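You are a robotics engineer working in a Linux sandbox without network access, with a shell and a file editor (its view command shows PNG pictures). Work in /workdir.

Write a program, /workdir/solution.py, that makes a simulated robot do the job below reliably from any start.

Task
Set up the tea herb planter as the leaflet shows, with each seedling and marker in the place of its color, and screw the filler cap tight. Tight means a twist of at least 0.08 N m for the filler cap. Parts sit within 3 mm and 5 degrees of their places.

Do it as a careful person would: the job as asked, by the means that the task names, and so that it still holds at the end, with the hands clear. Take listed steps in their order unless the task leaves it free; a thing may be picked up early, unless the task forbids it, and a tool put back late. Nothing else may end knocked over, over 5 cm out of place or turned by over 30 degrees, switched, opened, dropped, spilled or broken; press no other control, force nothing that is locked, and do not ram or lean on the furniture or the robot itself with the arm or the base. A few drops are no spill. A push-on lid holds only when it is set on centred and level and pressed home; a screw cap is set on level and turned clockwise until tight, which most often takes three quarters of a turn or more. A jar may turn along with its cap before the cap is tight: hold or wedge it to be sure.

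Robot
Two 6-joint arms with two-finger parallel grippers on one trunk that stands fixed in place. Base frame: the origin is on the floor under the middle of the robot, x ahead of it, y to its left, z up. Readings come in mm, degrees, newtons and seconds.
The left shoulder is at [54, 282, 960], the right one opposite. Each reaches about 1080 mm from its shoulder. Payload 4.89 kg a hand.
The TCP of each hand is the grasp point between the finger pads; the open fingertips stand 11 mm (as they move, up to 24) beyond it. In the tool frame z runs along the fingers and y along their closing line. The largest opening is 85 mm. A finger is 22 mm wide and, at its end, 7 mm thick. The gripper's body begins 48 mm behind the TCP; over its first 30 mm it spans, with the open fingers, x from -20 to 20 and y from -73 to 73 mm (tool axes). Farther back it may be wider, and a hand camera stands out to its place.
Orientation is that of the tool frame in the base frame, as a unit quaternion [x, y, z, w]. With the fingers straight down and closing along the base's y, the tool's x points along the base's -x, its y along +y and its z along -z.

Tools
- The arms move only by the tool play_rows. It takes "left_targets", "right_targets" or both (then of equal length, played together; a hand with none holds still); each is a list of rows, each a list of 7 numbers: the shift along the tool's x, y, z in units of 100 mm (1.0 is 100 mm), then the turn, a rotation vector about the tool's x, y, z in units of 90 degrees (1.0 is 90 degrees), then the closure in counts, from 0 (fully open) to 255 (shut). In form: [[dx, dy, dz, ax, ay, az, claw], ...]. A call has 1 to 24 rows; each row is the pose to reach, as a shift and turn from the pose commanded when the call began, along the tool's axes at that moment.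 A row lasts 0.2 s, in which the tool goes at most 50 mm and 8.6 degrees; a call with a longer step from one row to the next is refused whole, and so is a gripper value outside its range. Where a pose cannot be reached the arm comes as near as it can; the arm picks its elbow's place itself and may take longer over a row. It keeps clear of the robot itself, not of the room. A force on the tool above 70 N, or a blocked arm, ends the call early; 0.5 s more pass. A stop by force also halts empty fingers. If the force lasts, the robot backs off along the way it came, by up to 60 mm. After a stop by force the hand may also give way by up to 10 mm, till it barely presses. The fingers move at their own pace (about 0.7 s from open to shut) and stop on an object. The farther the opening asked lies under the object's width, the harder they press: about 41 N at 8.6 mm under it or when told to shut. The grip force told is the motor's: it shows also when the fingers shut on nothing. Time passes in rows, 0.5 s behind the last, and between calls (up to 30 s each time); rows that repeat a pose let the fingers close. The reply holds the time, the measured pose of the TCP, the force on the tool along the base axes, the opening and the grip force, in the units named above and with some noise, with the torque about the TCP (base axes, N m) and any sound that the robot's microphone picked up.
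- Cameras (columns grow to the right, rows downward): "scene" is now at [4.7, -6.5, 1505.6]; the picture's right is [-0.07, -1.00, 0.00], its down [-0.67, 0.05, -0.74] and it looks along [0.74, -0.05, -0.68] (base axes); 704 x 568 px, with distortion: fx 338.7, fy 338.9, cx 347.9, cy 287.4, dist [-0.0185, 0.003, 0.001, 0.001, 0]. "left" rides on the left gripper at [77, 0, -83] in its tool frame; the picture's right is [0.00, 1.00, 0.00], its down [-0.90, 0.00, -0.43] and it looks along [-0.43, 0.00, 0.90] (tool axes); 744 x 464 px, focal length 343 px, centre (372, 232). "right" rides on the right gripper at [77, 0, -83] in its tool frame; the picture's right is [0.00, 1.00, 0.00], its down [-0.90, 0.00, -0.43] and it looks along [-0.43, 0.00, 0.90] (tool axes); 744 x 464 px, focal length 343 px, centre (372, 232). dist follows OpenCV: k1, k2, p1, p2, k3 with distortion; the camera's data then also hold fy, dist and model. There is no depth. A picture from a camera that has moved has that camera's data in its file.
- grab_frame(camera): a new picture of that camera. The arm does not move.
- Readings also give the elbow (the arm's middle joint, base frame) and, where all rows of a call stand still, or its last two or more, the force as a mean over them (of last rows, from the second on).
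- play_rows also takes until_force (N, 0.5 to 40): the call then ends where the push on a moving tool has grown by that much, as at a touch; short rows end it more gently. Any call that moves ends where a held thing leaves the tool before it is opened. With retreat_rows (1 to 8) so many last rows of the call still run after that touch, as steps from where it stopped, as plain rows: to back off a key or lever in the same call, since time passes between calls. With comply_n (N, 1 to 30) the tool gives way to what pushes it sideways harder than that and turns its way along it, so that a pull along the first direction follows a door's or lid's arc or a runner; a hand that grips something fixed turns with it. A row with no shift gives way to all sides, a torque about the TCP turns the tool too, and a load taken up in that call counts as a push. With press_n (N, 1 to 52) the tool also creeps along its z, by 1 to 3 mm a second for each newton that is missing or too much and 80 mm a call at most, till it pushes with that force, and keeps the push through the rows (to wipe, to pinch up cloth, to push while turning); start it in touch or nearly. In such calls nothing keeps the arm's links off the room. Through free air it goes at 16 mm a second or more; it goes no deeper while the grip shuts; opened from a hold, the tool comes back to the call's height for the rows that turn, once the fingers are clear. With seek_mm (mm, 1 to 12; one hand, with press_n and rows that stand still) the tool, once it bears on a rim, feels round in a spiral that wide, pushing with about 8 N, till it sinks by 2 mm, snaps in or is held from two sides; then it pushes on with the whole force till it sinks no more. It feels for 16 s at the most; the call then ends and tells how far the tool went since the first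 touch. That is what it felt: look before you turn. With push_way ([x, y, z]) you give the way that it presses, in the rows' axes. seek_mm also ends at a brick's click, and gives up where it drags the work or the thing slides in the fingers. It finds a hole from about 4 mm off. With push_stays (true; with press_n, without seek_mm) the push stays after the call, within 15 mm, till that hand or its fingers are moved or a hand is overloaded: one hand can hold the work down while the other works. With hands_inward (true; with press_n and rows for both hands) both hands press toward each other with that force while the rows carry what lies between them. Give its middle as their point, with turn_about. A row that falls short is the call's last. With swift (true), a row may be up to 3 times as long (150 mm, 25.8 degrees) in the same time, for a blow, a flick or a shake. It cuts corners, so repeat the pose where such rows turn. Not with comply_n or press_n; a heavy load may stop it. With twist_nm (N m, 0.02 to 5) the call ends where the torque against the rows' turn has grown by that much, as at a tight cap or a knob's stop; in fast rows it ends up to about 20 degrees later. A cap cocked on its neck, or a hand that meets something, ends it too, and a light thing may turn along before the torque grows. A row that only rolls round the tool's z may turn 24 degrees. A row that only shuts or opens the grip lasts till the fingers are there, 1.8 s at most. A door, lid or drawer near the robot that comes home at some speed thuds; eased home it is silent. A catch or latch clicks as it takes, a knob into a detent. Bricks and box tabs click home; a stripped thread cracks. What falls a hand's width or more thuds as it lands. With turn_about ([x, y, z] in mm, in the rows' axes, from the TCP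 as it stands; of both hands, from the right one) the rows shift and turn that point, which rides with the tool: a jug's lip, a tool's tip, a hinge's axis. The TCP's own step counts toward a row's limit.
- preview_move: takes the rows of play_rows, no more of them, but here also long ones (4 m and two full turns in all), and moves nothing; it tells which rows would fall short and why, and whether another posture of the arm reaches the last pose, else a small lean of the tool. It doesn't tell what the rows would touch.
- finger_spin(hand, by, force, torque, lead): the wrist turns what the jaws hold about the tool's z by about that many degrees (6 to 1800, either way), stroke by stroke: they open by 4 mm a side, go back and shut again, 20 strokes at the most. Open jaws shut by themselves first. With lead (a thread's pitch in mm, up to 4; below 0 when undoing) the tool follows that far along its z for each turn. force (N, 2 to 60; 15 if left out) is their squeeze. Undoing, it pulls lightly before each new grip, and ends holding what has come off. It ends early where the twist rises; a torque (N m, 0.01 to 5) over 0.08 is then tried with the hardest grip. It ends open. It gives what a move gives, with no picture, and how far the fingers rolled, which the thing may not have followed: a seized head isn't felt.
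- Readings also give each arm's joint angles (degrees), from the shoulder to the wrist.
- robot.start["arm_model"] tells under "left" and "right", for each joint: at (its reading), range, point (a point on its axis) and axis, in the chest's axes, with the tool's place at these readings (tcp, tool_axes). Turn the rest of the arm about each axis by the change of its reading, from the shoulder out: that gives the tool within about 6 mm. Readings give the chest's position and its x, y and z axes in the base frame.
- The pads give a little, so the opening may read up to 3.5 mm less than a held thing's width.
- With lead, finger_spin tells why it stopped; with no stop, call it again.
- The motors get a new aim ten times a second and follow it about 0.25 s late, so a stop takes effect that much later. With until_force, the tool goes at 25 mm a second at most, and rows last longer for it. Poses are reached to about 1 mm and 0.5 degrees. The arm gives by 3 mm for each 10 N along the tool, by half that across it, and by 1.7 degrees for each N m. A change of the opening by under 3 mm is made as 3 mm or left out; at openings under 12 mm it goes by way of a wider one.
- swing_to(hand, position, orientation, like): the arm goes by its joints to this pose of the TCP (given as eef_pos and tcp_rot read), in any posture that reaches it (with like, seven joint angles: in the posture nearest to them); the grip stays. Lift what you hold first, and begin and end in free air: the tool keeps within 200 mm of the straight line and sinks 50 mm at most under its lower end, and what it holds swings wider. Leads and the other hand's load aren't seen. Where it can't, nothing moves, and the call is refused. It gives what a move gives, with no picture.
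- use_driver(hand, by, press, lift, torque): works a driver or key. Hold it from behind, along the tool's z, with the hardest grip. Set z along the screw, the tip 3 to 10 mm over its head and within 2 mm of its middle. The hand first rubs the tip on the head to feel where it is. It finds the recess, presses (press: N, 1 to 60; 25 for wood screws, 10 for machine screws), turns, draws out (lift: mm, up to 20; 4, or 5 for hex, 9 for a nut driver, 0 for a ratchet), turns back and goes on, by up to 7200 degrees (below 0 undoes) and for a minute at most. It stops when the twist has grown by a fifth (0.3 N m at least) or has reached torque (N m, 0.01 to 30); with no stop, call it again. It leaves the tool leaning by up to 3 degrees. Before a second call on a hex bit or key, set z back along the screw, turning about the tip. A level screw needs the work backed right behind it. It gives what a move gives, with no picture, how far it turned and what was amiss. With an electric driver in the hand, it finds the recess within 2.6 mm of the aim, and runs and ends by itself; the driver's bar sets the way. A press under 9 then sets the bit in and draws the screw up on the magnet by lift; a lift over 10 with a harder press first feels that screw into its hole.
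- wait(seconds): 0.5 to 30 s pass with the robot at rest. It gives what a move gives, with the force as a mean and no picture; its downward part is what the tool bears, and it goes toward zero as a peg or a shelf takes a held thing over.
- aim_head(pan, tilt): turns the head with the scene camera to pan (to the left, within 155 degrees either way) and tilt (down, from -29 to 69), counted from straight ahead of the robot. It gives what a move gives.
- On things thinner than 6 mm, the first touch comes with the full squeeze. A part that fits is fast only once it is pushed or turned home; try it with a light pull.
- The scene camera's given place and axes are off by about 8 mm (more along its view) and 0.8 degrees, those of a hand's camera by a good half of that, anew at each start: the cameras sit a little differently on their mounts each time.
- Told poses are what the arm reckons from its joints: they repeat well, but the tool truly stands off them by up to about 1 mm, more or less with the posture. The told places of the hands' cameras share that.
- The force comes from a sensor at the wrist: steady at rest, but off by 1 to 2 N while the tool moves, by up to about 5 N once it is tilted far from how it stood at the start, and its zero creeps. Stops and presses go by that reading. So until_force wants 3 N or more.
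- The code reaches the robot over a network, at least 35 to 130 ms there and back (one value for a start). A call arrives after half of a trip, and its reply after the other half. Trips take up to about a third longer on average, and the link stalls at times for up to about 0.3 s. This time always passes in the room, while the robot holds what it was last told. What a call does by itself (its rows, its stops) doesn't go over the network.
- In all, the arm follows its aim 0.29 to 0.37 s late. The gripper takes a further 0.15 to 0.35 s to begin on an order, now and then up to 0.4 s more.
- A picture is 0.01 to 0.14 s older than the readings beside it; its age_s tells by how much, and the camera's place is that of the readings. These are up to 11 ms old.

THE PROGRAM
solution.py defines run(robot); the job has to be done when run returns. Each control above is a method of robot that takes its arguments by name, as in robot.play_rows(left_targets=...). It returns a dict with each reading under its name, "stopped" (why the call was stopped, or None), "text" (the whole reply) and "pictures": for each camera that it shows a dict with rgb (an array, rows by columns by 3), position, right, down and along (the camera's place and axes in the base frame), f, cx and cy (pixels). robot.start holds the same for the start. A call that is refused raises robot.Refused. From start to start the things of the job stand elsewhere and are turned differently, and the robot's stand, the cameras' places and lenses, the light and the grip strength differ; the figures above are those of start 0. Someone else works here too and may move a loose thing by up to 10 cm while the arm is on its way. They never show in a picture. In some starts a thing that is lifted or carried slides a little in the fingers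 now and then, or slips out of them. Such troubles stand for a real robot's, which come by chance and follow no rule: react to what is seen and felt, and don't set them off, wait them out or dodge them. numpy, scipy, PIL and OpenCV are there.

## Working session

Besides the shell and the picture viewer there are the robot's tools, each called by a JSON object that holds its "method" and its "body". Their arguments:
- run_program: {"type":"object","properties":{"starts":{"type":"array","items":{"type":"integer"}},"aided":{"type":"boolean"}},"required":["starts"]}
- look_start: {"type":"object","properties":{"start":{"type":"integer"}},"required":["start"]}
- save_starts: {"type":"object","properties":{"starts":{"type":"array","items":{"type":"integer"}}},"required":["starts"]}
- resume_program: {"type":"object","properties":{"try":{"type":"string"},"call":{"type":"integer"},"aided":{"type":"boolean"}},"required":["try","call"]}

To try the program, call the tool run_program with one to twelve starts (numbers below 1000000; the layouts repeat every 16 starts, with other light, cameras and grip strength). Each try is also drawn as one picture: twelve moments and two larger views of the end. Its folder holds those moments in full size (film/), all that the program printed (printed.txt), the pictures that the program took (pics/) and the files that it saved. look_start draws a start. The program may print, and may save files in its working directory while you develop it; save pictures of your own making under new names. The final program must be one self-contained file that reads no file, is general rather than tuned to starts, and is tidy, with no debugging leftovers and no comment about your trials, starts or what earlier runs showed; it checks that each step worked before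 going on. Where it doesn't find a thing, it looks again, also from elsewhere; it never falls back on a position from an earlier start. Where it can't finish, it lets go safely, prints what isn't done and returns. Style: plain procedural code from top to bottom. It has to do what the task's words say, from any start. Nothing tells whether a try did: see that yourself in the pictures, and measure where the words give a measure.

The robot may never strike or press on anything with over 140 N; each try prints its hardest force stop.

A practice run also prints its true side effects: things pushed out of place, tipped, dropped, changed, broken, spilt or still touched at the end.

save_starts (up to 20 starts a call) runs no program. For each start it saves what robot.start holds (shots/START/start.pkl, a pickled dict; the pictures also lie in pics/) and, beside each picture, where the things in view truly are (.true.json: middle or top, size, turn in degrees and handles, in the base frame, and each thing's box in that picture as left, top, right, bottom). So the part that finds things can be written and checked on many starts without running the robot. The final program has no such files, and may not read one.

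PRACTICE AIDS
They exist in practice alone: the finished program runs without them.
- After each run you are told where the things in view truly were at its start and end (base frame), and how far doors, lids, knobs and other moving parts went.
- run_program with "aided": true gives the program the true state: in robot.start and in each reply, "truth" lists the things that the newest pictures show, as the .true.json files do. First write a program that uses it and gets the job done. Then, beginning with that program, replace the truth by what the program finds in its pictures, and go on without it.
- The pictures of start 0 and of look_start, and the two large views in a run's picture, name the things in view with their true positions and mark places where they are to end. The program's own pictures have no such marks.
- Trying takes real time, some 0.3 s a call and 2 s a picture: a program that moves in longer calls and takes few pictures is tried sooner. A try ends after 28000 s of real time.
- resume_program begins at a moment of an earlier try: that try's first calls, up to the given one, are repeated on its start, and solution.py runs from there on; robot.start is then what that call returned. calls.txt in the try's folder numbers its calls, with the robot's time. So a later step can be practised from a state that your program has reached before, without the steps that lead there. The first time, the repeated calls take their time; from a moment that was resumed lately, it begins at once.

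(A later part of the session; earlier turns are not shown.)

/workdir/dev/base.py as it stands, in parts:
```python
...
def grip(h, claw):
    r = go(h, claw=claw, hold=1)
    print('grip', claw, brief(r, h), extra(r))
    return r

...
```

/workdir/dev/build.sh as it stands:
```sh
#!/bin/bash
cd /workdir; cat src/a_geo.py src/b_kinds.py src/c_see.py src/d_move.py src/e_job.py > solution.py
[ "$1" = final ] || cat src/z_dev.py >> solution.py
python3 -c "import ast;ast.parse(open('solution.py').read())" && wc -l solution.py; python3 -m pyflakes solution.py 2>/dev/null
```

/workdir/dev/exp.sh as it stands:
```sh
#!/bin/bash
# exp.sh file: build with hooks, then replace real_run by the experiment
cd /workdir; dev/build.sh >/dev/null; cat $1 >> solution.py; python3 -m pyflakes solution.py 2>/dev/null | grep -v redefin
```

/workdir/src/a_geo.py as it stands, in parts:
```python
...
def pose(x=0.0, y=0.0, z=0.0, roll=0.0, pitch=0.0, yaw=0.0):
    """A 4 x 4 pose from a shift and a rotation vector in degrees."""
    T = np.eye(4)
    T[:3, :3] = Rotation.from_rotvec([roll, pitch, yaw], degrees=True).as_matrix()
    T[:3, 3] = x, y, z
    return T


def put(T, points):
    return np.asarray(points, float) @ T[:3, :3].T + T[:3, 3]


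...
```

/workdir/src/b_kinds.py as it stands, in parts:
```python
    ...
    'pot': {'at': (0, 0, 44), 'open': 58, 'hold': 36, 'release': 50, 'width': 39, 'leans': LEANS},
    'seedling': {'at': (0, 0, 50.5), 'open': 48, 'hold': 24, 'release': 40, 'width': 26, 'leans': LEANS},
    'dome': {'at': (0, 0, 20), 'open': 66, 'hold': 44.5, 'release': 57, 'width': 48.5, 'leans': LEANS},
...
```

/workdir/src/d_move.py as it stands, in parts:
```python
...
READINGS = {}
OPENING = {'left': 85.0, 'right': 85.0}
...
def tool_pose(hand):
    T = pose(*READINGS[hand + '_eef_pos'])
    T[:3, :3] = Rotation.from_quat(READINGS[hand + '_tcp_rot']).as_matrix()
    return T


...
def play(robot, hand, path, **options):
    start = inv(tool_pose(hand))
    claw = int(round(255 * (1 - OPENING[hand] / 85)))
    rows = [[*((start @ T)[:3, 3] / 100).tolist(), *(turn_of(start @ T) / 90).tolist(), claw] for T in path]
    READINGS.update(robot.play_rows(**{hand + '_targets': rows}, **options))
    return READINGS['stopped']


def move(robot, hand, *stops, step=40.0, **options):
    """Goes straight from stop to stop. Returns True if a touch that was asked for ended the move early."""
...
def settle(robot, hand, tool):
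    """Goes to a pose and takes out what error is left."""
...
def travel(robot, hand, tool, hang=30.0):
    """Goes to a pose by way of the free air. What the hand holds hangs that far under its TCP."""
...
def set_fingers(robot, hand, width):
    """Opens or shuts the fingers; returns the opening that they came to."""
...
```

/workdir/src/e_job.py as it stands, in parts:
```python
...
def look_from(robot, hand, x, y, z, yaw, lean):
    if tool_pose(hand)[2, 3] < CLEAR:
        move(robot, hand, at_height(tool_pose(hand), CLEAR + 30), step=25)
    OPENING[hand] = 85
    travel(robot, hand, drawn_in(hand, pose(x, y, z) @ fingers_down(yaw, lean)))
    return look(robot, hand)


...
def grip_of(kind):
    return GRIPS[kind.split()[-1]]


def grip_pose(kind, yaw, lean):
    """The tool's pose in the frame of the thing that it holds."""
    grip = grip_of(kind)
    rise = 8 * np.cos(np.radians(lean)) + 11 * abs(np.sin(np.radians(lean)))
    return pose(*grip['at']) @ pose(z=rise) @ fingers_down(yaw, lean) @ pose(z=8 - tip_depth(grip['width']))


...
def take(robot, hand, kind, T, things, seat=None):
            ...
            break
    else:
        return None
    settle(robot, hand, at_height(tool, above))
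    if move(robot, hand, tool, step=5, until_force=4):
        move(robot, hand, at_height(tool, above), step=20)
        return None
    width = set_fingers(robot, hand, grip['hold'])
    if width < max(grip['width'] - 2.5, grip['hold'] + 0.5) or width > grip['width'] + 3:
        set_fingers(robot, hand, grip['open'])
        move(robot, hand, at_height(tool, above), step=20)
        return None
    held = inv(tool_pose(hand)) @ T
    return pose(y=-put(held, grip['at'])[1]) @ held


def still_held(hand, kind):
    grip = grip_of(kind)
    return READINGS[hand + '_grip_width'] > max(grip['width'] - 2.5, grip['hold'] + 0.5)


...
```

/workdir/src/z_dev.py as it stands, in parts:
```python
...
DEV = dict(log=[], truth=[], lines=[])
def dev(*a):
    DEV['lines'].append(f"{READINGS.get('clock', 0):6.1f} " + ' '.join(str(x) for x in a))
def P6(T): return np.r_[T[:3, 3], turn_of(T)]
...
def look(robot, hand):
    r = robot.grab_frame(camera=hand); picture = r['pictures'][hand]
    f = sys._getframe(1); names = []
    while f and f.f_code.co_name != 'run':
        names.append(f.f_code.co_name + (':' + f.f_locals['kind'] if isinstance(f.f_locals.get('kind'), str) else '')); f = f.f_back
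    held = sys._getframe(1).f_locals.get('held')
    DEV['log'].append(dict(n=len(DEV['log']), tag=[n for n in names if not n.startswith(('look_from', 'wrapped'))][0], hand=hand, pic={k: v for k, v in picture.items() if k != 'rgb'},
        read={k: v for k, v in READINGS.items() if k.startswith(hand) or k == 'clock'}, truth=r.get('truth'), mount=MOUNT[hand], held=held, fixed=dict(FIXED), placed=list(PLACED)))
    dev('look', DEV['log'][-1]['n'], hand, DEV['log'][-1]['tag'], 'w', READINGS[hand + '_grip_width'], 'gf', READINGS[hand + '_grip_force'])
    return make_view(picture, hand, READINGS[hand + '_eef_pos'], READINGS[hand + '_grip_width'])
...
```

{"method": "run_program", "body": {"starts": [4,5], "aided": true}}

```text
start 4: the program ran to its end; ended at 136 s after 116 calls; force stops 0; side effects: none; picture: runs/018_start4/film.png
truly, at the start (base frame, mm): planter trough middle [964.0, -69.0, 776.0], turned -101.0 degrees; planter deck middle [751.0, -72.0, 758.0], turned -85.0 degrees; filler strainer middle [799.0, 328.0, 760.0], turned -92.0 degrees; net pot middle [701.0, 175.0, 766.0], turned -85.0 degrees; net pot middle [716.0, 280.0, 766.0], turned -74.0 degrees; net pot middle [783.0, 176.0, 766.0], turned -57.0 degrees; net pot middle [831.0, 257.0, 766.0], turned -89.0 degrees; mint seedling middle [849.0, -341.0, 784.0], turned -100.0 degrees; chamomile seedling middle [738.0, -322.0, 784.0], turned -100.0 degrees; lavender seedling middle [904.0, -351.0, 784.0], turned -100.0 degrees; hibiscus seedling middle [794.0, -332.0, 784.0], turned -100.0 degrees; seedling dome middle [901.0, 199.0, 763.0], turned -96.0 degrees; seedling dome middle [905.0, 273.0, 763.0], turned -86.0 degrees; seedling dome middle [1006.0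, 172.0, 763.0], turned -78.0 degrees; seedling dome middle [1030.0, 265.0, 763.0], turned -56.0 degrees; mint marker middle [783.0, -394.0, 767.0], turned -100.0 degrees
truly, at the end (base frame, mm): planter trough middle [964.0, -69.0, 776.0], turned -101.0 degrees; planter deck middle [751.0, -72.0, 758.0], turned -85.0 degrees; filler strainer middle [799.0, 328.0, 760.0], turned -92.0 degrees; net pot middle [701.0, 175.0, 766.0], turned -85.0 degrees; net pot middle [716.0, 280.0, 766.0], turned -74.0 degrees; net pot middle [783.0, 176.0, 766.0], turned -57.0 degrees; net pot middle [831.0, 257.0, 766.0], turned -89.0 degrees; mint seedling middle [848.0, -342.0, 784.0], turned -100.0 degrees; chamomile seedling middle [738.0, -322.0, 784.0], turned -100.0 degrees; lavender seedling middle [904.0, -351.0, 784.0], turned -100.0 degrees; hibiscus seedling middle [793.0, -331.0, 784.0], turned -100.0 degrees; seedling dome middle [901.0, 199.0, 763.0], turned -96.0 degrees; seedling dome middle [905.0, 273.0, 763.0], turned -86.0 degrees; seedling dome middle [1006.0, 172.0, 763.0], turned -78.0 degrees; seedling dome middle [1030.0, 265.0, 763.0], turned -56.0 degrees; mint marker middle [783.0, -394.0, 767.0], turned -100.0 degrees
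placed 0 cpu 0

start 5: the program ran to its end; ended at 147 s after 116 calls; force stops 0; side effects: none; picture: runs/018_start5/film.png
truly, at the start (base frame, mm): planter trough middle [943.0, -57.0, 776.0], turned -84.0 degrees; planter deck middle [754.0, -63.0, 758.0], turned -88.0 degrees; filler strainer middle [808.0, 384.0, 760.0], turned -102.0 degrees; net pot middle [729.0, 193.0, 766.0], turned -106.0 degrees; net pot middle [733.0, 304.0, 766.0], turned -88.0 degrees; net pot middle [810.0, 183.0, 766.0], turned -84.0 degrees; net pot middle [808.0, 276.0, 766.0], turned -89.0 degrees; mint seedling middle [929.0, -381.0, 784.0], turned -128.0 degrees; chamomile seedling middle [840.0, -312.0, 784.0], turned -128.0 degrees; lavender seedling middle [973.0, -415.0, 784.0], turned -128.0 degrees; hibiscus seedling middle [884.0, -347.0, 784.0], turned -128.0 degrees; seedling dome middle [885.0, 181.0, 763.0], turned -90.0 degrees; seedling dome middle [880.0, 286.0, 763.0], turned -96.0 degrees; seedling dome middle [986.0, 184.0, 763.0], turned -66.0 degrees; seedling dome middle [964.0, 258.0, 763.0], turned -86.0 degrees; mint marker middle [846.0, -396.0, 767.0], turned -128.0 degrees
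truly, at the end (base frame, mm): planter trough middle [943.0, -57.0, 776.0], turned -84.0 degrees; planter deck middle [754.0, -63.0, 758.0], turned -88.0 degrees; filler strainer middle [808.0, 384.0, 760.0], turned -102.0 degrees; net pot middle [729.0, 193.0, 766.0], turned -106.0 degrees; net pot middle [733.0, 304.0, 766.0], turned -88.0 degrees; net pot middle [810.0, 183.0, 766.0], turned -84.0 degrees; net pot middle [808.0, 276.0, 766.0], turned -89.0 degrees; mint seedling middle [928.0, -381.0, 784.0], turned -127.0 degrees; chamomile seedling middle [841.0, -312.0, 784.0], turned -128.0 degrees; lavender seedling middle [973.0, -415.0, 784.0], turned -128.0 degrees; hibiscus seedling middle [884.0, -346.0, 784.0], turned -128.0 degrees; seedling dome middle [885.0, 181.0, 763.0], turned -90.0 degrees; seedling dome middle [880.0, 286.0, 763.0], turned -96.0 degrees; seedling dome middle [986.0, 184.0, 763.0], turned -66.0 degrees; seedling dome middle [964.0, 258.0, 763.0], turned -86.0 degrees; mint marker middle [846.0, -396.0, 767.0], turned -128.0 degrees
placed 0 cpu 0
```

```bash
cd /workdir; grep -h " dt " runs/018_start*/trace.txt
```

```text
  13.4 cham 29.7 dt 8.4 29.6:0.9 29.6:0.2 29.6:0.8 29.6:0.8 29.6:1.0 29.6:0.4 29.6:0.6 29.6:0.0 29.6:1.1
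  24.7 cham 29 dt 8.4 27.9:1.8 27.9:2.1 27.9:1.9 27.9:1.5 27.9:1.8 27.9:1.9 27.9:1.6 27.9:1.7 27.9:1.4
  36.0 cham 28.3 dt 8.5 27.9:2.0 27.9:1.6 27.9:2.1 27.9:1.8 27.9:1.7 27.9:1.7 27.9:2.0 27.9:2.4 27.9:1.6
  57.8 hibi 29.7 dt 8.4 30.0:0.5 30.0:0.7 30.0:0.7 30.0:0.3 30.0:0.1 30.0:0.3 30.0:0.8 30.0:0.1 30.0:1.0
  69.1 hibi 29 dt 8.4 29.2:0.4 29.2:0.5 29.2:0.9 29.2:0.3 29.2:1.2 29.2:0.5 29.2:0.7 29.2:0.9 29.2:0.7
  80.4 hibi 28.3 dt 8.4 28.8:1.0 28.8:1.4 28.8:1.1 28.8:1.7 28.8:1.4 28.8:1.1 28.8:0.8 28.8:1.1 28.8:1.2
 102.1 mint 29.7 dt 8.4 30.0:0.9 30.0:0.8 30.0:0.8 30.0:0.9 30.0:0.9 30.0:0.6 30.0:0.7 30.0:0.8 30.0:1.1
 113.4 mint 29 dt 8.4 29.2:1.3 29.2:0.8 29.2:1.1 29.2:0.6 29.2:0.8 29.2:0.5 29.2:0.5 29.2:1.1 29.2:1.0
 124.7 mint 28.3 dt 8.5 28.8:1.4 28.8:1.3 28.8:1.3 28.8:1.1 28.8:1.3 28.8:1.1 28.8:1.5 28.8:0.9 28.8:0.9
  15.8 cham 29.7 dt 9.0 30.4:0.5 30.4:0.2 30.4:0.5 30.4:0.2 30.4:0.8 30.4:0.7 30.4:0.6 30.4:1.4 30.4:0.1
  28.0 cham 29 dt 9.0 24.1:9.1 29.6:1.3 29.6:0.2 29.6:0.6 29.6:0.4 29.6:0.4 29.6:0.4 29.6:0.5 29.6:0.9
  40.0 cham 28.3 dt 9.0 28.7:0.6 28.7:0.8 28.7:0.6 28.7:0.5 28.7:0.6 28.7:0.5 28.7:0.9 28.7:0.5 28.7:0.8
  63.1 hibi 29.7 dt 9.0 29.9:0.4 29.9:0.7 29.9:0.4 29.9:0.6 29.9:0.2 29.9:0.2 29.9:1.0 29.9:0.2 29.9:0.5
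  75.4 hibi 29 dt 9.0 29.6:0.9 29.6:1.3 29.6:0.1 29.6:0.7 29.6:0.4 29.6:0.3 29.6:0.9 29.6:0.5 29.6:0.8
  87.5 hibi 28.3 dt 9.0 29.3:1.2 29.3:1.0 29.3:0.7 29.3:1.1 29.3:0.7 29.3:1.0 29.3:0.6 29.3:0.6 29.3:1.0
 110.5 mint 29.7 dt 9.0 30.4:0.1 30.4:0.4 30.4:0.8 30.4:0.4 30.4:0.6 30.4:0.4 30.4:0.5 30.4:0.9 30.4:0.9
 122.5 mint 29 dt 9.1 29.6:0.2 29.6:0.1 29.6:0.2 29.6:0.6 29.6:0.5 29.6:0.4 29.6:0.3 29.6:0.1 29.6:0.0
 134.6 mint 28.3 dt 9.1 29.3:0.7 29.3:1.3 29.3:0.5 29.3:1.1 29.3:0.5 29.3:0.1 29.3:0.8 29.3:1.1 29.3:0.8
```

```bash
cd /workdir; cat > dev/x4.py <<'E'

def real_run(robot):
    READINGS.update(robot.start)
    h = 'right'
    look_from(robot, h, 790, -350, 1030, 0, 0)
    truth = {t['name']: t for t in DEV['log'][-1]['truth']}
    for name, w0, w, lean in (('chamomile', 44, 29.7, 10), ('hibiscus', 34, 29.7, 10), ('mint', 34, 29, 10), ('lavender', 34, 29, 20)):
        t = truth[name + ' seedling']
        T = pose(*t['centre'][:2], 745, yaw=t['yaw'] + 90)
        tool = T @ grip_pose('seedling', 0, lean)
        set_fingers(robot, h, 44)
        travel(robot, h, pose(z=55) @ tool); move(robot, h, tool, step=10); settle(robot, h, tool)
        out = []
        for k in range(8):
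            set_fingers(robot, h, w0)
            OPENING[h] = w
            o = ''
            for path in ([tool] * 2, [pose(z=5) @ tool, pose(z=10) @ tool, pose(z=10) @ tool], [pose(z=5) @ tool, tool, tool]):
                s = play(robot, h, path)
                a, f = READINGS[h + '_grip_width'], READINGS[h + '_grip_force']
                if not o or s or f > 3 or abs(a - w) > 1.5: o += f"{'/' if o else ''}{a}{':' + str(f) if f > 3 else ''}{'!' if s else ''}"
            out.append(o)
        print(name[:4], w0, w, ' '.join(out))
        set_fingers(robot, h, 44)
        move(robot, h, pose(z=55) @ tool, step=20)
E
dev/exp.sh dev/x4.py
```

```text
(no output)
```

{"method": "run_program", "body": {"starts": [1,3,4,5], "aided": true}}

```text
start 1: the program ran to its end; ended at 232 s after 165 calls; force stops 0; side effects: none; picture: runs/019_start1/film.png
truly, at the start (base frame, mm): planter trough middle [941.0, -65.0, 776.0], turned -99.0 degrees; planter deck middle [744.0, -58.0, 758.0], turned -89.0 degrees; filler strainer middle [785.0, 389.0, 760.0], turned -124.0 degrees; net pot middle [705.0, 193.0, 766.0], turned -76.0 degrees; net pot middle [717.0, 287.0, 766.0], turned -77.0 degrees; net pot middle [828.0, 185.0, 766.0], turned -85.0 degrees; net pot middle [805.0, 258.0, 766.0], turned -90.0 degrees; mint seedling middle [902.0, -354.0, 784.0], turned -96.0 degrees; chamomile seedling middle [790.0, -342.0, 784.0], turned -96.0 degrees; lavender seedling middle [957.0, -359.0, 784.0], turned -96.0 degrees; hibiscus seedling middle [846.0, -348.0, 784.0], turned -96.0 degrees; seedling dome middle [903.0, 195.0, 763.0], turned -82.0 degrees; seedling dome middle [893.0, 271.0, 763.0], turned -93.0 degrees; seedling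 dome middle [982.0, 167.0, 763.0], turned -80.0 degrees; seedling dome middle [980.0, 297.0, 763.0], turned -117.0 degrees; mint marker middle [840.0, -411.0, 767.0], turned -96.0 degrees
truly, at the end (base frame, mm): planter trough middle [941.0, -65.0, 776.0], turned -99.0 degrees; planter deck middle [744.0, -58.0, 758.0], turned -89.0 degrees; filler strainer middle [785.0, 389.0, 760.0], turned -124.0 degrees; net pot middle [705.0, 193.0, 766.0], turned -76.0 degrees; net pot middle [717.0, 287.0, 766.0], turned -77.0 degrees; net pot middle [828.0, 185.0, 766.0], turned -85.0 degrees; net pot middle [805.0, 258.0, 766.0], turned -90.0 degrees; mint seedling middle [901.0, -354.0, 784.0], turned -95.0 degrees; chamomile seedling middle [790.0, -342.0, 784.0], turned -96.0 degrees; lavender seedling middle [957.0, -359.0, 784.0], turned -96.0 degrees; hibiscus seedling middle [846.0, -348.0, 784.0], turned -93.0 degrees; seedling dome middle [903.0, 195.0, 763.0], turned -82.0 degrees; seedling dome middle [893.0, 271.0, 763.0], turned -93.0 degrees; seedling dome middle [982.0, 167.0, 763.0], turned -80.0 degrees; seedling dome middle [980.0, 297.0, 763.0], turned -117.0 degrees; mint marker middle [840.0, -411.0, 767.0], turned -96.0 degrees
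cham 44 29.7 30.0 30.4 30.4 29.6 29.6 30.0 30.0 30.4
hibi 34 29.7 30.4 30.4 29.6 29.6 30.0 30.0 30.4 30.4
mint 34 29 27.6 27.6 28.8 29.2 29.2 27.6 27.6 27.6
lave 34 29 27.6 29.6 28.8 29.2 29.2 27.6 27.6 27.6
placed 0 cpu 1

start 3: the program ran to its end; ended at 231 s after 161 calls; force stops 0; side effects: none; picture: runs/019_start3/film.png
truly, at the start (base frame, mm): planter trough middle [952.0, -38.0, 776.0], turned -90.0 degrees; planter deck middle [778.0, -63.0, 758.0], turned -94.0 degrees; filler strainer middle [867.0, 387.0, 760.0], turned -97.0 degrees; net pot middle [733.0, 184.0, 766.0], turned -98.0 degrees; net pot middle [724.0, 284.0, 766.0], turned -93.0 degrees; net pot middle [822.0, 193.0, 766.0], turned -89.0 degrees; net pot middle [796.0, 277.0, 766.0], turned -92.0 degrees; mint seedling middle [858.0, -349.0, 784.0], turned -72.0 degrees; chamomile seedling middle [751.0, -383.0, 784.0], turned -72.0 degrees; lavender seedling middle [911.0, -332.0, 784.0], turned -72.0 degrees; hibiscus seedling middle [804.0, -366.0, 784.0], turned -72.0 degrees; seedling dome middle [897.0, 199.0, 763.0], turned -101.0 degrees; seedling dome middle [894.0, 295.0, 763.0], turned -83.0 degrees; seedling dome middle [1074.0, 179.0, 763.0], turned -108.0 degrees; seedling dome middle [1011.0, 261.0, 763.0], turned -86.0 degrees; mint marker middle [824.0, -426.0, 767.0], turned -72.0 degrees
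truly, at the end (base frame, mm): planter trough middle [952.0, -38.0, 776.0], turned -90.0 degrees; planter deck middle [778.0, -63.0, 758.0], turned -94.0 degrees; filler strainer middle [867.0, 387.0, 760.0], turned -97.0 degrees; net pot middle [733.0, 184.0, 766.0], turned -98.0 degrees; net pot middle [724.0, 284.0, 766.0], turned -93.0 degrees; net pot middle [822.0, 193.0, 766.0], turned -89.0 degrees; net pot middle [796.0, 277.0, 766.0], turned -92.0 degrees; mint seedling middle [858.0, -349.0, 784.0], turned -73.0 degrees; chamomile seedling middle [751.0, -383.0, 784.0], turned -72.0 degrees; lavender seedling middle [912.0, -331.0, 784.0], turned -72.0 degrees; hibiscus seedling middle [805.0, -366.0, 784.0], turned -72.0 degrees; seedling dome middle [897.0, 199.0, 763.0], turned -101.0 degrees; seedling dome middle [894.0, 295.0, 763.0], turned -83.0 degrees; seedling dome middle [1074.0, 179.0, 763.0], turned -108.0 degrees; seedling dome middle [1011.0, 261.0, 763.0], turned -86.0 degrees; mint marker middle [824.0, -426.0, 767.0], turned -72.0 degrees
cham 44 29.7 30.3 29.6 29.9 29.9 30.3 29.6 29.9 30.3
hibi 34 29.7 30.3 29.6 29.9 29.9 30.3 29.6 29.9 30.3
mint 34 29 29.2! 29.2 29.6 28.9 29.2 29.6 29.6 29.2
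lave 34 29 29.2 28.9! 29.2 29.6 29.6 28.9 29.2 29.6
placed 0 cpu 1

start 4: the program ran to its end; ended at 220 s after 165 calls; force stops 0; side effects: none; picture: runs/019_start4/film.png
truly, at the start (base frame, mm): planter trough middle [964.0, -69.0, 776.0], turned -101.0 degrees; planter deck middle [751.0, -72.0, 758.0], turned -85.0 degrees; filler strainer middle [799.0, 328.0, 760.0], turned -92.0 degrees; net pot middle [701.0, 175.0, 766.0], turned -85.0 degrees; net pot middle [716.0, 280.0, 766.0], turned -74.0 degrees; net pot middle [783.0, 176.0, 766.0], turned -57.0 degrees; net pot middle [831.0, 257.0, 766.0], turned -89.0 degrees; mint seedling middle [849.0, -341.0, 784.0], turned -100.0 degrees; chamomile seedling middle [738.0, -322.0, 784.0], turned -100.0 degrees; lavender seedling middle [904.0, -351.0, 784.0], turned -100.0 degrees; hibiscus seedling middle [794.0, -332.0, 784.0], turned -100.0 degrees; seedling dome middle [901.0, 199.0, 763.0], turned -96.0 degrees; seedling dome middle [905.0, 273.0, 763.0], turned -86.0 degrees; seedling dome middle [1006.0, 172.0, 763.0], turned -78.0 degrees; seedling dome middle [1030.0, 265.0, 763.0], turned -56.0 degrees; mint marker middle [783.0, -394.0, 767.0], turned -100.0 degrees
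truly, at the end (base frame, mm): planter trough middle [964.0, -69.0, 776.0], turned -101.0 degrees; planter deck middle [751.0, -72.0, 758.0], turned -85.0 degrees; filler strainer middle [799.0, 328.0, 760.0], turned -92.0 degrees; net pot middle [701.0, 175.0, 766.0], turned -85.0 degrees; net pot middle [716.0, 280.0, 766.0], turned -74.0 degrees; net pot middle [783.0, 176.0, 766.0], turned -57.0 degrees; net pot middle [831.0, 257.0, 766.0], turned -89.0 degrees; mint seedling middle [849.0, -343.0, 784.0], turned -97.0 degrees; chamomile seedling middle [738.0, -322.0, 784.0], turned -101.0 degrees; lavender seedling middle [904.0, -351.0, 784.0], turned -101.0 degrees; hibiscus seedling middle [793.0, -332.0, 784.0], turned -100.0 degrees; seedling dome middle [901.0, 199.0, 763.0], turned -96.0 degrees; seedling dome middle [905.0, 273.0, 763.0], turned -86.0 degrees; seedling dome middle [1006.0, 172.0, 763.0], turned -78.0 degrees; seedling dome middle [1030.0, 265.0, 763.0], turned -56.0 degrees; mint marker middle [783.0, -394.0, 767.0], turned -100.0 degrees
cham 44 29.7 29.6 30.0 30.0 30.4 30.4 29.6 30.0 30.0
hibi 34 29.7 30.4 30.4 29.6 30.0 30.0 30.4 30.4 29.6
mint 34 29 29.2 29.2 27.9 29.2 38.9/35.7! 29.2! 29.6 29.6
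lave 34 29 29.2! 29.2 29.2 29.2 29.6 29.6 29.6 29.6
placed 0 cpu 1

start 5: the program ran to its end; ended at 233 s after 165 calls; force stops 0; side effects: none; picture: runs/019_start5/film.png
truly, at the start (base frame, mm): planter trough middle [943.0, -57.0, 776.0], turned -84.0 degrees; planter deck middle [754.0, -63.0, 758.0], turned -88.0 degrees; filler strainer middle [808.0, 384.0, 760.0], turned -102.0 degrees; net pot middle [729.0, 193.0, 766.0], turned -106.0 degrees; net pot middle [733.0, 304.0, 766.0], turned -88.0 degrees; net pot middle [810.0, 183.0, 766.0], turned -84.0 degrees; net pot middle [808.0, 276.0, 766.0], turned -89.0 degrees; mint seedling middle [929.0, -381.0, 784.0], turned -128.0 degrees; chamomile seedling middle [840.0, -312.0, 784.0], turned -128.0 degrees; lavender seedling middle [973.0, -415.0, 784.0], turned -128.0 degrees; hibiscus seedling middle [884.0, -347.0, 784.0], turned -128.0 degrees; seedling dome middle [885.0, 181.0, 763.0], turned -90.0 degrees; seedling dome middle [880.0, 286.0, 763.0], turned -96.0 degrees; seedling dome middle [986.0, 184.0, 763.0], turned -66.0 degrees; seedling dome middle [964.0, 258.0, 763.0], turned -86.0 degrees; mint marker middle [846.0, -396.0, 767.0], turned -128.0 degrees
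truly, at the end (base frame, mm): planter trough middle [943.0, -57.0, 776.0], turned -84.0 degrees; planter deck middle [754.0, -63.0, 758.0], turned -88.0 degrees; filler strainer middle [808.0, 384.0, 760.0], turned -102.0 degrees; net pot middle [729.0, 193.0, 766.0], turned -106.0 degrees; net pot middle [733.0, 304.0, 766.0], turned -88.0 degrees; net pot middle [810.0, 183.0, 766.0], turned -84.0 degrees; net pot middle [808.0, 276.0, 766.0], turned -89.0 degrees; mint seedling middle [928.0, -382.0, 784.0], turned -129.0 degrees; chamomile seedling middle [841.0, -312.0, 784.0], turned -130.0 degrees; lavender seedling middle [973.0, -416.0, 784.0], turned -130.0 degrees; hibiscus seedling middle [885.0, -346.0, 784.0], turned -128.0 degrees; seedling dome middle [885.0, 181.0, 763.0], turned -90.0 degrees; seedling dome middle [880.0, 286.0, 763.0], turned -96.0 degrees; seedling dome middle [986.0, 184.0, 763.0], turned -66.0 degrees; seedling dome middle [964.0, 258.0, 763.0], turned -86.0 degrees; mint marker middle [846.0, -396.0, 767.0], turned -128.0 degrees
cham 44 29.7 30.4 29.6 29.9 30.4 29.6 29.9 29.9 30.4
hibi 34 29.7 29.6 29.9 30.4 29.6 29.9 30.4 30.4 29.9
mint 34 29 29.3 29.6 29.3! 29.3! 29.6 29.3 29.3 29.6
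lave 34 29 29.3! 29.6 29.3 29.3 29.6 29.3 29.3 29.6
placed 0 cpu 1
```

```bash
cd /workdir
python3 - <<'E'
s=open('src/b_kinds.py').read()
s=s.replace("'hold': 24, 'release': 40, 'width': 26,","'hold': 29.7, 'release': 40, 'width': 30,")
open('src/b_kinds.py','w').write(s)
s=open('src/e_job.py').read()
s=s.replace("if width < max(grip['width'] - 2.5, grip['hold'] + 0.5) or width > grip['width'] + 3:","if not still_held(hand, kind) or width > grip['width'] + 3:")
s=s.replace("> max(grip['width'] - 2.5, grip['hold'] + 0.5)","> grip['width'] - 2.2")
open('src/e_job.py','w').write(s)
s=open('src/z_dev.py').read()
s=s.replace("""    dev('look',""","""    if held is not None and r.get('truth') and 'kind' in sys._getframe(1).f_locals and READINGS[hand + '_grip_width'] < grip_of(sys._getframe(1).f_locals['kind'])['width'] + 3:
        kind = sys._getframe(1).f_locals['kind']; T = tool_pose(hand) @ held
        c = put(T, [0, 0, (HEIGHT.get(kind.split()[-1], 0)) / 2])
        t = min(r['truth'], key=lambda t: norm(c - t['centre']))
        dev('INHAND', kind, t['name'], np.round(t['centre'] - c), t['tilt'])
    dev('look',""").replace("def P6","HEIGHT = dict(pot=53, dome=47, cap=27, strainer=40, gauge=105, seedling=78, marker=44)\ndef P6")
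open('src/z_dev.py','w').write(s)
E
dev/build.sh
```

```text
918 solution.py
```

{"method": "run_program", "body": {"starts": [1,3,4,5,6,7,8,9], "aided": true}}

```text
start 1: the program ran to its end; ended at 841 s after 470 calls; force stops 0; side effects: none; picture: runs/020_start1/film.png
truly, at the start (base frame, mm): planter trough middle [941.0, -65.0, 776.0], turned -99.0 degrees; planter deck middle [744.0, -58.0, 758.0], turned -89.0 degrees; filler strainer middle [785.0, 389.0, 760.0], turned -124.0 degrees; net pot middle [705.0, 193.0, 766.0], turned -76.0 degrees; net pot middle [717.0, 287.0, 766.0], turned -77.0 degrees; net pot middle [828.0, 185.0, 766.0], turned -85.0 degrees; net pot middle [805.0, 258.0, 766.0], turned -90.0 degrees; mint seedling middle [902.0, -354.0, 784.0], turned -96.0 degrees; chamomile seedling middle [790.0, -342.0, 784.0], turned -96.0 degrees; lavender seedling middle [957.0, -359.0, 784.0], turned -96.0 degrees; hibiscus seedling middle [846.0, -348.0, 784.0], turned -96.0 degrees; seedling dome middle [903.0, 195.0, 763.0], turned -82.0 degrees; seedling dome middle [893.0, 271.0, 763.0], turned -93.0 degrees; seedling dome middle [982.0, 167.0, 763.0], turned -80.0 degrees; seedling dome middle [980.0, 297.0, 763.0], turned -117.0 degrees; mint marker middle [840.0, -411.0, 767.0], turned -96.0 degrees
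truly, at the end (base frame, mm): planter trough middle [745.0, -56.0, 776.0], turned -89.0 degrees; planter deck middle [745.0, -57.0, 822.0], turned -89.0 degrees; net pot middle [754.0, -127.0, 807.0], turned -106.0 degrees; net pot middle [753.0, -58.0, 807.0], turned -107.0 degrees; net pot middle [752.0, 81.0, 807.0], turned -128.0 degrees; net pot middle [753.0, 10.0, 807.0], turned -133.0 degrees; mint seedling middle [750.0, 80.0, 823.0], turned -89.0 degrees; chamomile seedling middle [752.0, 11.0, 823.0], turned -93.0 degrees; lavender seedling middle [752.0, -58.0, 823.0], turned -89.0 degrees; hibiscus seedling middle [753.0, -127.0, 823.0], turned -90.0 degrees; seedling dome middle [754.0, -58.0, 847.0], turned -126.0 degrees; seedling dome middle [754.0, -127.0, 847.0], turned -93.0 degrees; seedling dome middle [752.0, 80.0, 847.0], turned -124.0 degrees; seedling dome middle [753.0, 10.0, 847.0], turned -163.0 degrees; mint marker middle [700.0, 79.0, 820.0], turned -89.0 degrees; chamomile marker middle [951.0, -422.0, 767.0], turned -96.0 degrees
Not done: the yellow marker is out of reach
placed 15 cpu 35

start 3: the program ran to its end; ended at 1030 s after 580 calls; force stops 0; side effects: none; picture: runs/020_start3/film.png
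truly, at the start (base frame, mm): planter trough middle [952.0, -38.0, 776.0], turned -90.0 degrees; planter deck middle [778.0, -63.0, 758.0], turned -94.0 degrees; filler strainer middle [867.0, 387.0, 760.0], turned -97.0 degrees; net pot middle [733.0, 184.0, 766.0], turned -98.0 degrees; net pot middle [724.0, 284.0, 766.0], turned -93.0 degrees; net pot middle [822.0, 193.0, 766.0], turned -89.0 degrees; net pot middle [796.0, 277.0, 766.0], turned -92.0 degrees; mint seedling middle [858.0, -349.0, 784.0], turned -72.0 degrees; chamomile seedling middle [751.0, -383.0, 784.0], turned -72.0 degrees; lavender seedling middle [911.0, -332.0, 784.0], turned -72.0 degrees; hibiscus seedling middle [804.0, -366.0, 784.0], turned -72.0 degrees; seedling dome middle [897.0, 199.0, 763.0], turned -101.0 degrees; seedling dome middle [894.0, 295.0, 763.0], turned -83.0 degrees; seedling dome middle [1074.0, 179.0, 763.0], turned -108.0 degrees; seedling dome middle [1011.0, 261.0, 763.0], turned -86.0 degrees; mint marker middle [824.0, -426.0, 767.0], turned -72.0 degrees
truly, at the end (base frame, mm): planter trough middle [779.0, -61.0, 776.0], turned -94.0 degrees; planter deck middle [780.0, -60.0, 822.0], turned -93.0 degrees; net pot middle [787.0, -61.0, 807.0], turned -132.0 degrees; net pot middle [783.0, -130.0, 807.0], turned -126.0 degrees; net pot middle [796.0, 75.0, 807.0], turned -47.0 degrees; net pot middle [792.0, 7.0, 807.0], turned -50.0 degrees; mint seedling middle [795.0, 76.0, 823.0], turned -79.0 degrees; chamomile seedling middle [791.0, 8.0, 823.0], turned -79.0 degrees; lavender seedling middle [786.0, -60.0, 823.0], turned -79.0 degrees; hibiscus seedling middle [782.0, -131.0, 823.0], turned -79.0 degrees; seedling dome middle [787.0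, -62.0, 847.0], turned -59.0 degrees; seedling dome middle [783.0, -130.0, 847.0], turned -116.0 degrees; seedling dome middle [796.0, 75.0, 847.0], turned 159.0 degrees; seedling dome middle [791.0, 7.0, 847.0], turned -135.0 degrees; mint marker middle [745.0, 80.0, 820.0], turned -93.0 degrees; chamomile marker middle [740.0, 11.0, 820.0], turned -94.0 degrees
placed 19 cpu 40

start 4: the program ran to its end; ended at 79 s after 47 calls; force stops 0; side effects: herb deck is still touched; picture: runs/020_start4/film.png
truly, at the start (base frame, mm): planter trough middle [964.0, -69.0, 776.0], turned -101.0 degrees; planter deck middle [751.0, -72.0, 758.0], turned -85.0 degrees; filler strainer middle [799.0, 328.0, 760.0], turned -92.0 degrees; net pot middle [701.0, 175.0, 766.0], turned -85.0 degrees; net pot middle [716.0, 280.0, 766.0], turned -74.0 degrees; net pot middle [783.0, 176.0, 766.0], turned -57.0 degrees; net pot middle [831.0, 257.0, 766.0], turned -89.0 degrees; mint seedling middle [849.0, -341.0, 784.0], turned -100.0 degrees; chamomile seedling middle [738.0, -322.0, 784.0], turned -100.0 degrees; lavender seedling middle [904.0, -351.0, 784.0], turned -100.0 degrees; hibiscus seedling middle [794.0, -332.0, 784.0], turned -100.0 degrees; seedling dome middle [901.0, 199.0, 763.0], turned -96.0 degrees; seedling dome middle [905.0, 273.0, 763.0], turned -86.0 degrees; seedling dome middle [1006.0, 172.0, 763.0], turned -78.0 degrees; seedling dome middle [1030.0, 265.0, 763.0], turned -56.0 degrees; mint marker middle [783.0, -394.0, 767.0], turned -100.0 degrees
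truly, at the end (base frame, mm): planter trough middle [964.0, -69.0, 776.0], turned -101.0 degrees; planter deck middle [757.0, -136.0, 858.0], turned -85.0 degrees; filler strainer middle [799.0, 328.0, 760.0], turned -92.0 degrees; net pot middle [701.0, 175.0, 766.0], turned -85.0 degrees; net pot middle [716.0, 280.0, 766.0], turned -74.0 degrees; net pot middle [783.0, 176.0, 766.0], turned -57.0 degrees; net pot middle [831.0, 257.0, 766.0], turned -89.0 degrees; mint seedling middle [849.0, -341.0, 784.0], turned -100.0 degrees; chamomile seedling middle [738.0, -322.0, 784.0], turned -100.0 degrees; lavender seedling middle [904.0, -351.0, 784.0], turned -100.0 degrees; seedling dome middle [901.0, 199.0, 763.0], turned -96.0 degrees; seedling dome middle [905.0, 273.0, 763.0], turned -86.0 degrees; seedling dome middle [1006.0, 172.0, 763.0], turned -78.0 degrees; seedling dome middle [1030.0, 265.0, 763.0], turned -56.0 degrees; filler cap middle [882.0, 344.0, 753.0], turned 75.0 degrees; nursery block middle [812.0, -391.0, 752.0], turned -100.0 degrees
Not done: the trough is out of reach
placed 0 cpu 6

start 5: the program ran to its end; ended at 1017 s after 573 calls; force stops 0; side effects: none; picture: runs/020_start5/film.png
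truly, at the start (base frame, mm): planter trough middle [943.0, -57.0, 776.0], turned -84.0 degrees; planter deck middle [754.0, -63.0, 758.0], turned -88.0 degrees; filler strainer middle [808.0, 384.0, 760.0], turned -102.0 degrees; net pot middle [729.0, 193.0, 766.0], turned -106.0 degrees; net pot middle [733.0, 304.0, 766.0], turned -88.0 degrees; net pot middle [810.0, 183.0, 766.0], turned -84.0 degrees; net pot middle [808.0, 276.0, 766.0], turned -89.0 degrees; mint seedling middle [929.0, -381.0, 784.0], turned -128.0 degrees; chamomile seedling middle [840.0, -312.0, 784.0], turned -128.0 degrees; lavender seedling middle [973.0, -415.0, 784.0], turned -128.0 degrees; hibiscus seedling middle [884.0, -347.0, 784.0], turned -128.0 degrees; seedling dome middle [885.0, 181.0, 763.0], turned -90.0 degrees; seedling dome middle [880.0, 286.0, 763.0], turned -96.0 degrees; seedling dome middle [986.0, 184.0, 763.0], turned -66.0 degrees; seedling dome middle [964.0, 258.0, 763.0], turned -86.0 degrees; mint marker middle [846.0, -396.0, 767.0], turned -128.0 degrees
truly, at the end (base frame, mm): planter trough middle [755.0, -62.0, 776.0], turned -88.0 degrees; planter deck middle [756.0, -63.0, 822.0], turned -87.0 degrees; net pot middle [766.0, -133.0, 807.0], turned -132.0 degrees; net pot middle [764.0, -65.0, 807.0], turned -114.0 degrees; net pot middle [757.0, 75.0, 807.0], turned -126.0 degrees; net pot middle [760.0, 5.0, 807.0], turned -131.0 degrees; mint seedling middle [756.0, 74.0, 823.0], turned -117.0 degrees; chamomile seedling middle [840.0, -312.0, 784.0], turned -128.0 degrees; lavender seedling middle [763.0, -66.0, 823.0], turned -132.0 degrees; hibiscus seedling middle [765.0, -133.0, 823.0], turned -133.0 degrees; seedling dome middle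 [763.0, -65.0, 847.0], turned 2.0 degrees; seedling dome middle [766.0, -133.0, 847.0], turned -124.0 degrees; seedling dome middle [757.0, 75.0, 847.0], turned -109.0 degrees; seedling dome middle [761.0, 5.0, 847.0], turned -98.0 degrees; mint marker middle [706.0, 71.0, 820.0], turned -87.0 degrees; chamomile marker middle [709.0, 2.0, 820.0], turned -87.0 degrees
placed 19 cpu 42

start 6: the program ran to its end; ended at 1000 s after 571 calls; force stops 0; side effects: none; picture: runs/020_start6/film.png
truly, at the start (base frame, mm): planter trough middle [964.0, -39.0, 776.0], turned -94.0 degrees; planter deck middle [756.0, -99.0, 758.0], turned -95.0 degrees; filler strainer middle [784.0, 351.0, 760.0], turned -96.0 degrees; net pot middle [704.0, 143.0, 766.0], turned -107.0 degrees; net pot middle [729.0, 284.0, 766.0], turned -82.0 degrees; net pot middle [810.0, 181.0, 766.0], turned -60.0 degrees; net pot middle [813.0, 274.0, 766.0], turned -88.0 degrees; mint seedling middle [922.0, -366.0, 784.0], turned -104.0 degrees; chamomile seedling middle [813.0, -338.0, 784.0], turned -104.0 degrees; lavender seedling middle [976.0, -379.0, 784.0], turned -104.0 degrees; hibiscus seedling middle [867.0, -352.0, 784.0], turned -104.0 degrees; seedling dome middle [893.0, 201.0, 763.0], turned -81.0 degrees; seedling dome middle [899.0, 272.0, 763.0], turned -86.0 degrees; seedling dome middle [1023.0, 199.0, 763.0], turned -107.0 degrees; seedling dome middle [1053.0, 275.0, 763.0], turned -82.0 degrees; mint marker middle [852.0, -413.0, 767.0], turned -104.0 degrees
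truly, at the end (base frame, mm): planter trough middle [758.0, -83.0, 776.0], turned -94.0 degrees; planter deck middle [759.0, -83.0, 822.0], turned -94.0 degrees; net pot middle [762.0, -154.0, 807.0], turned -111.0 degrees; net pot middle [767.0, -85.0, 807.0], turned -116.0 degrees; net pot middle [772.0, -16.0, 807.0], turned -19.0 degrees; net pot middle [777.0, 53.0, 807.0], turned -47.0 degrees; mint seedling middle [775.0, 53.0, 823.0], turned -109.0 degrees; chamomile seedling middle [770.0, -16.0, 823.0], turned -109.0 degrees; lavender seedling middle [766.0, -84.0, 823.0], turned -109.0 degrees; hibiscus seedling middle [761.0, -154.0, 823.0], turned -109.0 degrees; seedling dome middle [763.0, -154.0, 847.0], turned -160.0 degrees; seedling dome middle [768.0, -84.0, 847.0], turned -45.0 degrees; seedling dome middle [772.0, -16.0, 847.0], turned 114.0 degrees; seedling dome middle [776.0, 53.0, 847.0], turned 169.0 degrees; mint marker middle [724.0, 56.0, 820.0], turned -95.0 degrees; chamomile marker middle [719.0, -12.0, 820.0], turned -94.0 degrees
placed 19 cpu 41

start 7: the program ran to its end; ended at 827 s after 481 calls; force stops 0; side effects: herb mint marker is still touched; picture: runs/020_start7/film.png
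truly, at the start (base frame, mm): planter trough middle [959.0, -74.0, 776.0], turned -86.0 degrees; planter deck middle [766.0, -63.0, 758.0], turned -90.0 degrees; filler strainer middle [937.0, 408.0, 760.0], turned -90.0 degrees; net pot middle [699.0, 199.0, 766.0], turned -88.0 degrees; net pot middle [733.0, 276.0, 766.0], turned -97.0 degrees; net pot middle [780.0, 175.0, 766.0], turned -104.0 degrees; net pot middle [810.0, 273.0, 766.0], turned -90.0 degrees; mint seedling middle [845.0, -314.0, 784.0], turned -92.0 degrees; chamomile seedling middle [733.0, -309.0, 784.0], turned -92.0 degrees; lavender seedling middle [900.0, -316.0, 784.0], turned -92.0 degrees; hibiscus seedling middle [789.0, -311.0, 784.0], turned -92.0 degrees; seedling dome middle [897.0, 157.0, 763.0], turned -76.0 degrees; seedling dome middle [888.0, 242.0, 763.0], turned -87.0 degrees; seedling dome middle [1071.0, 189.0, 763.0], turned -94.0 degrees; seedling dome middle [888.0, 325.0, 763.0], turned -111.0 degrees; mint marker middle [786.0, -374.0, 767.0], turned -92.0 degrees
truly, at the end (base frame, mm): planter trough middle [766.0, -62.0, 776.0], turned -89.0 degrees; planter deck middle [767.0, -61.0, 822.0], turned -89.0 degrees; net pot middle [775.0, -131.0, 807.0], turned -115.0 degrees; net pot middle [775.0, -62.0, 807.0], turned -126.0 degrees; net pot middle [774.0, 7.0, 807.0], turned -119.0 degrees; net pot middle [773.0, 75.0, 807.0], turned -135.0 degrees; mint seedling middle [772.0, 75.0, 823.0], turned -90.0 degrees; chamomile seedling middle [773.0, 7.0, 823.0], turned -90.0 degrees; lavender seedling middle [774.0, -62.0, 823.0], turned -87.0 degrees; hibiscus seedling middle [774.0, -131.0, 823.0], turned -89.0 degrees; seedling dome middle [774.0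, 6.0, 847.0], turned -121.0 degrees; seedling dome middle [775.0, -62.0, 847.0], turned -54.0 degrees; seedling dome middle [773.0, 75.0, 847.0], turned 177.0 degrees; seedling dome middle [776.0, -131.0, 847.0], turned -141.0 degrees; mint marker middle [721.0, 76.0, 820.0], turned -90.0 degrees; lavender marker middle [730.0, -372.0, 767.0], turned -92.0 degrees
Not done: the green marker does not go into its place
placed 14 cpu 33

start 8: the program ran to its end; ended at 986 s after 570 calls; force stops 0; side effects: none; picture: runs/020_start8/film.png
truly, at the start (base frame, mm): planter trough middle [960.0, -59.0, 776.0], turned -82.0 degrees; planter deck middle [766.0, -69.0, 758.0], turned -85.0 degrees; filler strainer middle [719.0, 355.0, 760.0], turned -74.0 degrees; net pot middle [733.0, 171.0, 766.0], turned -103.0 degrees; net pot middle [726.0, 273.0, 766.0], turned -78.0 degrees; net pot middle [810.0, 188.0, 766.0], turned -90.0 degrees; net pot middle [803.0, 281.0, 766.0], turned -92.0 degrees; mint seedling middle [847.0, -331.0, 784.0], turned -96.0 degrees; chamomile seedling middle [736.0, -319.0, 784.0], turned -96.0 degrees; lavender seedling middle [903.0, -337.0, 784.0], turned -96.0 degrees; hibiscus seedling middle [791.0, -325.0, 784.0], turned -96.0 degrees; seedling dome middle [882.0, 192.0, 763.0], turned -98.0 degrees; seedling dome middle [886.0, 275.0, 763.0], turned -88.0 degrees; seedling dome middle [1064.0, 198.0, 763.0], turned -101.0 degrees; seedling dome middle [957.0, 285.0, 763.0], turned -94.0 degrees; mint marker middle [784.0, -388.0, 767.0], turned -96.0 degrees
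truly, at the end (base frame, mm): planter trough middle [766.0, -68.0, 776.0], turned -85.0 degrees; planter deck middle [767.0, -68.0, 822.0], turned -85.0 degrees; net pot middle [775.0, -69.0, 807.0], turned -113.0 degrees; net pot middle [782.0, -137.0, 807.0], turned -103.0 degrees; net pot middle [763.0, 69.0, 807.0], turned -130.0 degrees; net pot middle [769.0, 1.0, 807.0], turned -132.0 degrees; mint seedling middle [762.0, 70.0, 823.0], turned -85.0 degrees; chamomile seedling middle [767.0, -1.0, 823.0], turned -85.0 degrees; lavender seedling middle [773.0, -68.0, 823.0], turned -85.0 degrees; hibiscus seedling middle [780.0, -137.0, 823.0], turned -85.0 degrees; seedling dome middle [781.0, -137.0, 847.0], turned -153.0 degrees; seedling dome middle [775.0, -69.0, 847.0], turned -38.0 degrees; seedling dome middle [763.0, 70.0, 847.0], turned 174.0 degrees; seedling dome middle [769.0, 1.0, 847.0], turned -134.0 degrees; mint marker middle [711.0, 65.0, 820.0], turned -85.0 degrees; chamomile marker middle [717.0, -4.0, 820.0], turned -84.0 degrees
placed 19 cpu 42

start 9: the program ran to its end; ended at 873 s after 478 calls; force stops 0; side effects: none; picture: runs/020_start9/film.png
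truly, at the start (base frame, mm): planter trough middle [952.0, -49.0, 776.0], turned -83.0 degrees; planter deck middle [753.0, -75.0, 758.0], turned -90.0 degrees; filler strainer middle [800.0, 377.0, 760.0], turned -128.0 degrees; net pot middle [727.0, 198.0, 766.0], turned -98.0 degrees; net pot middle [734.0, 281.0, 766.0], turned -86.0 degrees; net pot middle [814.0, 201.0, 766.0], turned -88.0 degrees; net pot middle [810.0, 273.0, 766.0], turned -90.0 degrees; mint seedling middle [848.0, -320.0, 784.0], turned -85.0 degrees; chamomile seedling middle [736.0, -331.0, 784.0], turned -85.0 degrees; lavender seedling middle [903.0, -315.0, 784.0], turned -85.0 degrees; hibiscus seedling middle [792.0, -326.0, 784.0], turned -85.0 degrees; seedling dome middle [882.0, 189.0, 763.0], turned -90.0 degrees; seedling dome middle [893.0, 304.0, 763.0], turned -86.0 degrees; seedling dome middle [1055.0, 203.0, 763.0], turned -78.0 degrees; seedling dome middle [1085.0, 282.0, 763.0], turned -83.0 degrees; mint marker middle [798.0, -388.0, 767.0], turned -85.0 degrees
truly, at the end (base frame, mm): planter trough middle [752.0, -73.0, 776.0], turned -90.0 degrees; planter deck middle [752.0, -73.0, 822.0], turned -90.0 degrees; net pot middle [760.0, -143.0, 807.0], turned -128.0 degrees; net pot middle [760.0, -74.0, 807.0], turned -117.0 degrees; net pot middle [761.0, 64.0, 807.0], turned -44.0 degrees; net pot middle [761.0, -6.0, 807.0], turned -15.0 degrees; mint seedling middle [760.0, 64.0, 823.0], turned -91.0 degrees; chamomile seedling middle [759.0, -5.0, 823.0], turned -90.0 degrees; lavender seedling middle [759.0, -73.0, 823.0], turned -91.0 degrees; hibiscus seedling middle [759.0, -143.0, 823.0], turned -90.0 degrees; seedling dome middle [760.0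, -144.0, 847.0], turned -121.0 degrees; seedling dome middle [760.0, -74.0, 847.0], turned -41.0 degrees; seedling dome middle [761.0, -5.0, 847.0], turned 147.0 degrees; seedling dome middle [762.0, 64.0, 847.0], turned 171.0 degrees; mint marker middle [709.0, 65.0, 820.0], turned -90.0 degrees; chamomile marker middle [909.0, -378.0, 767.0], turned -85.0 degrees
Not done: row 1 steps farther than a row can; nothing moved
placed 15 cpu 34
```

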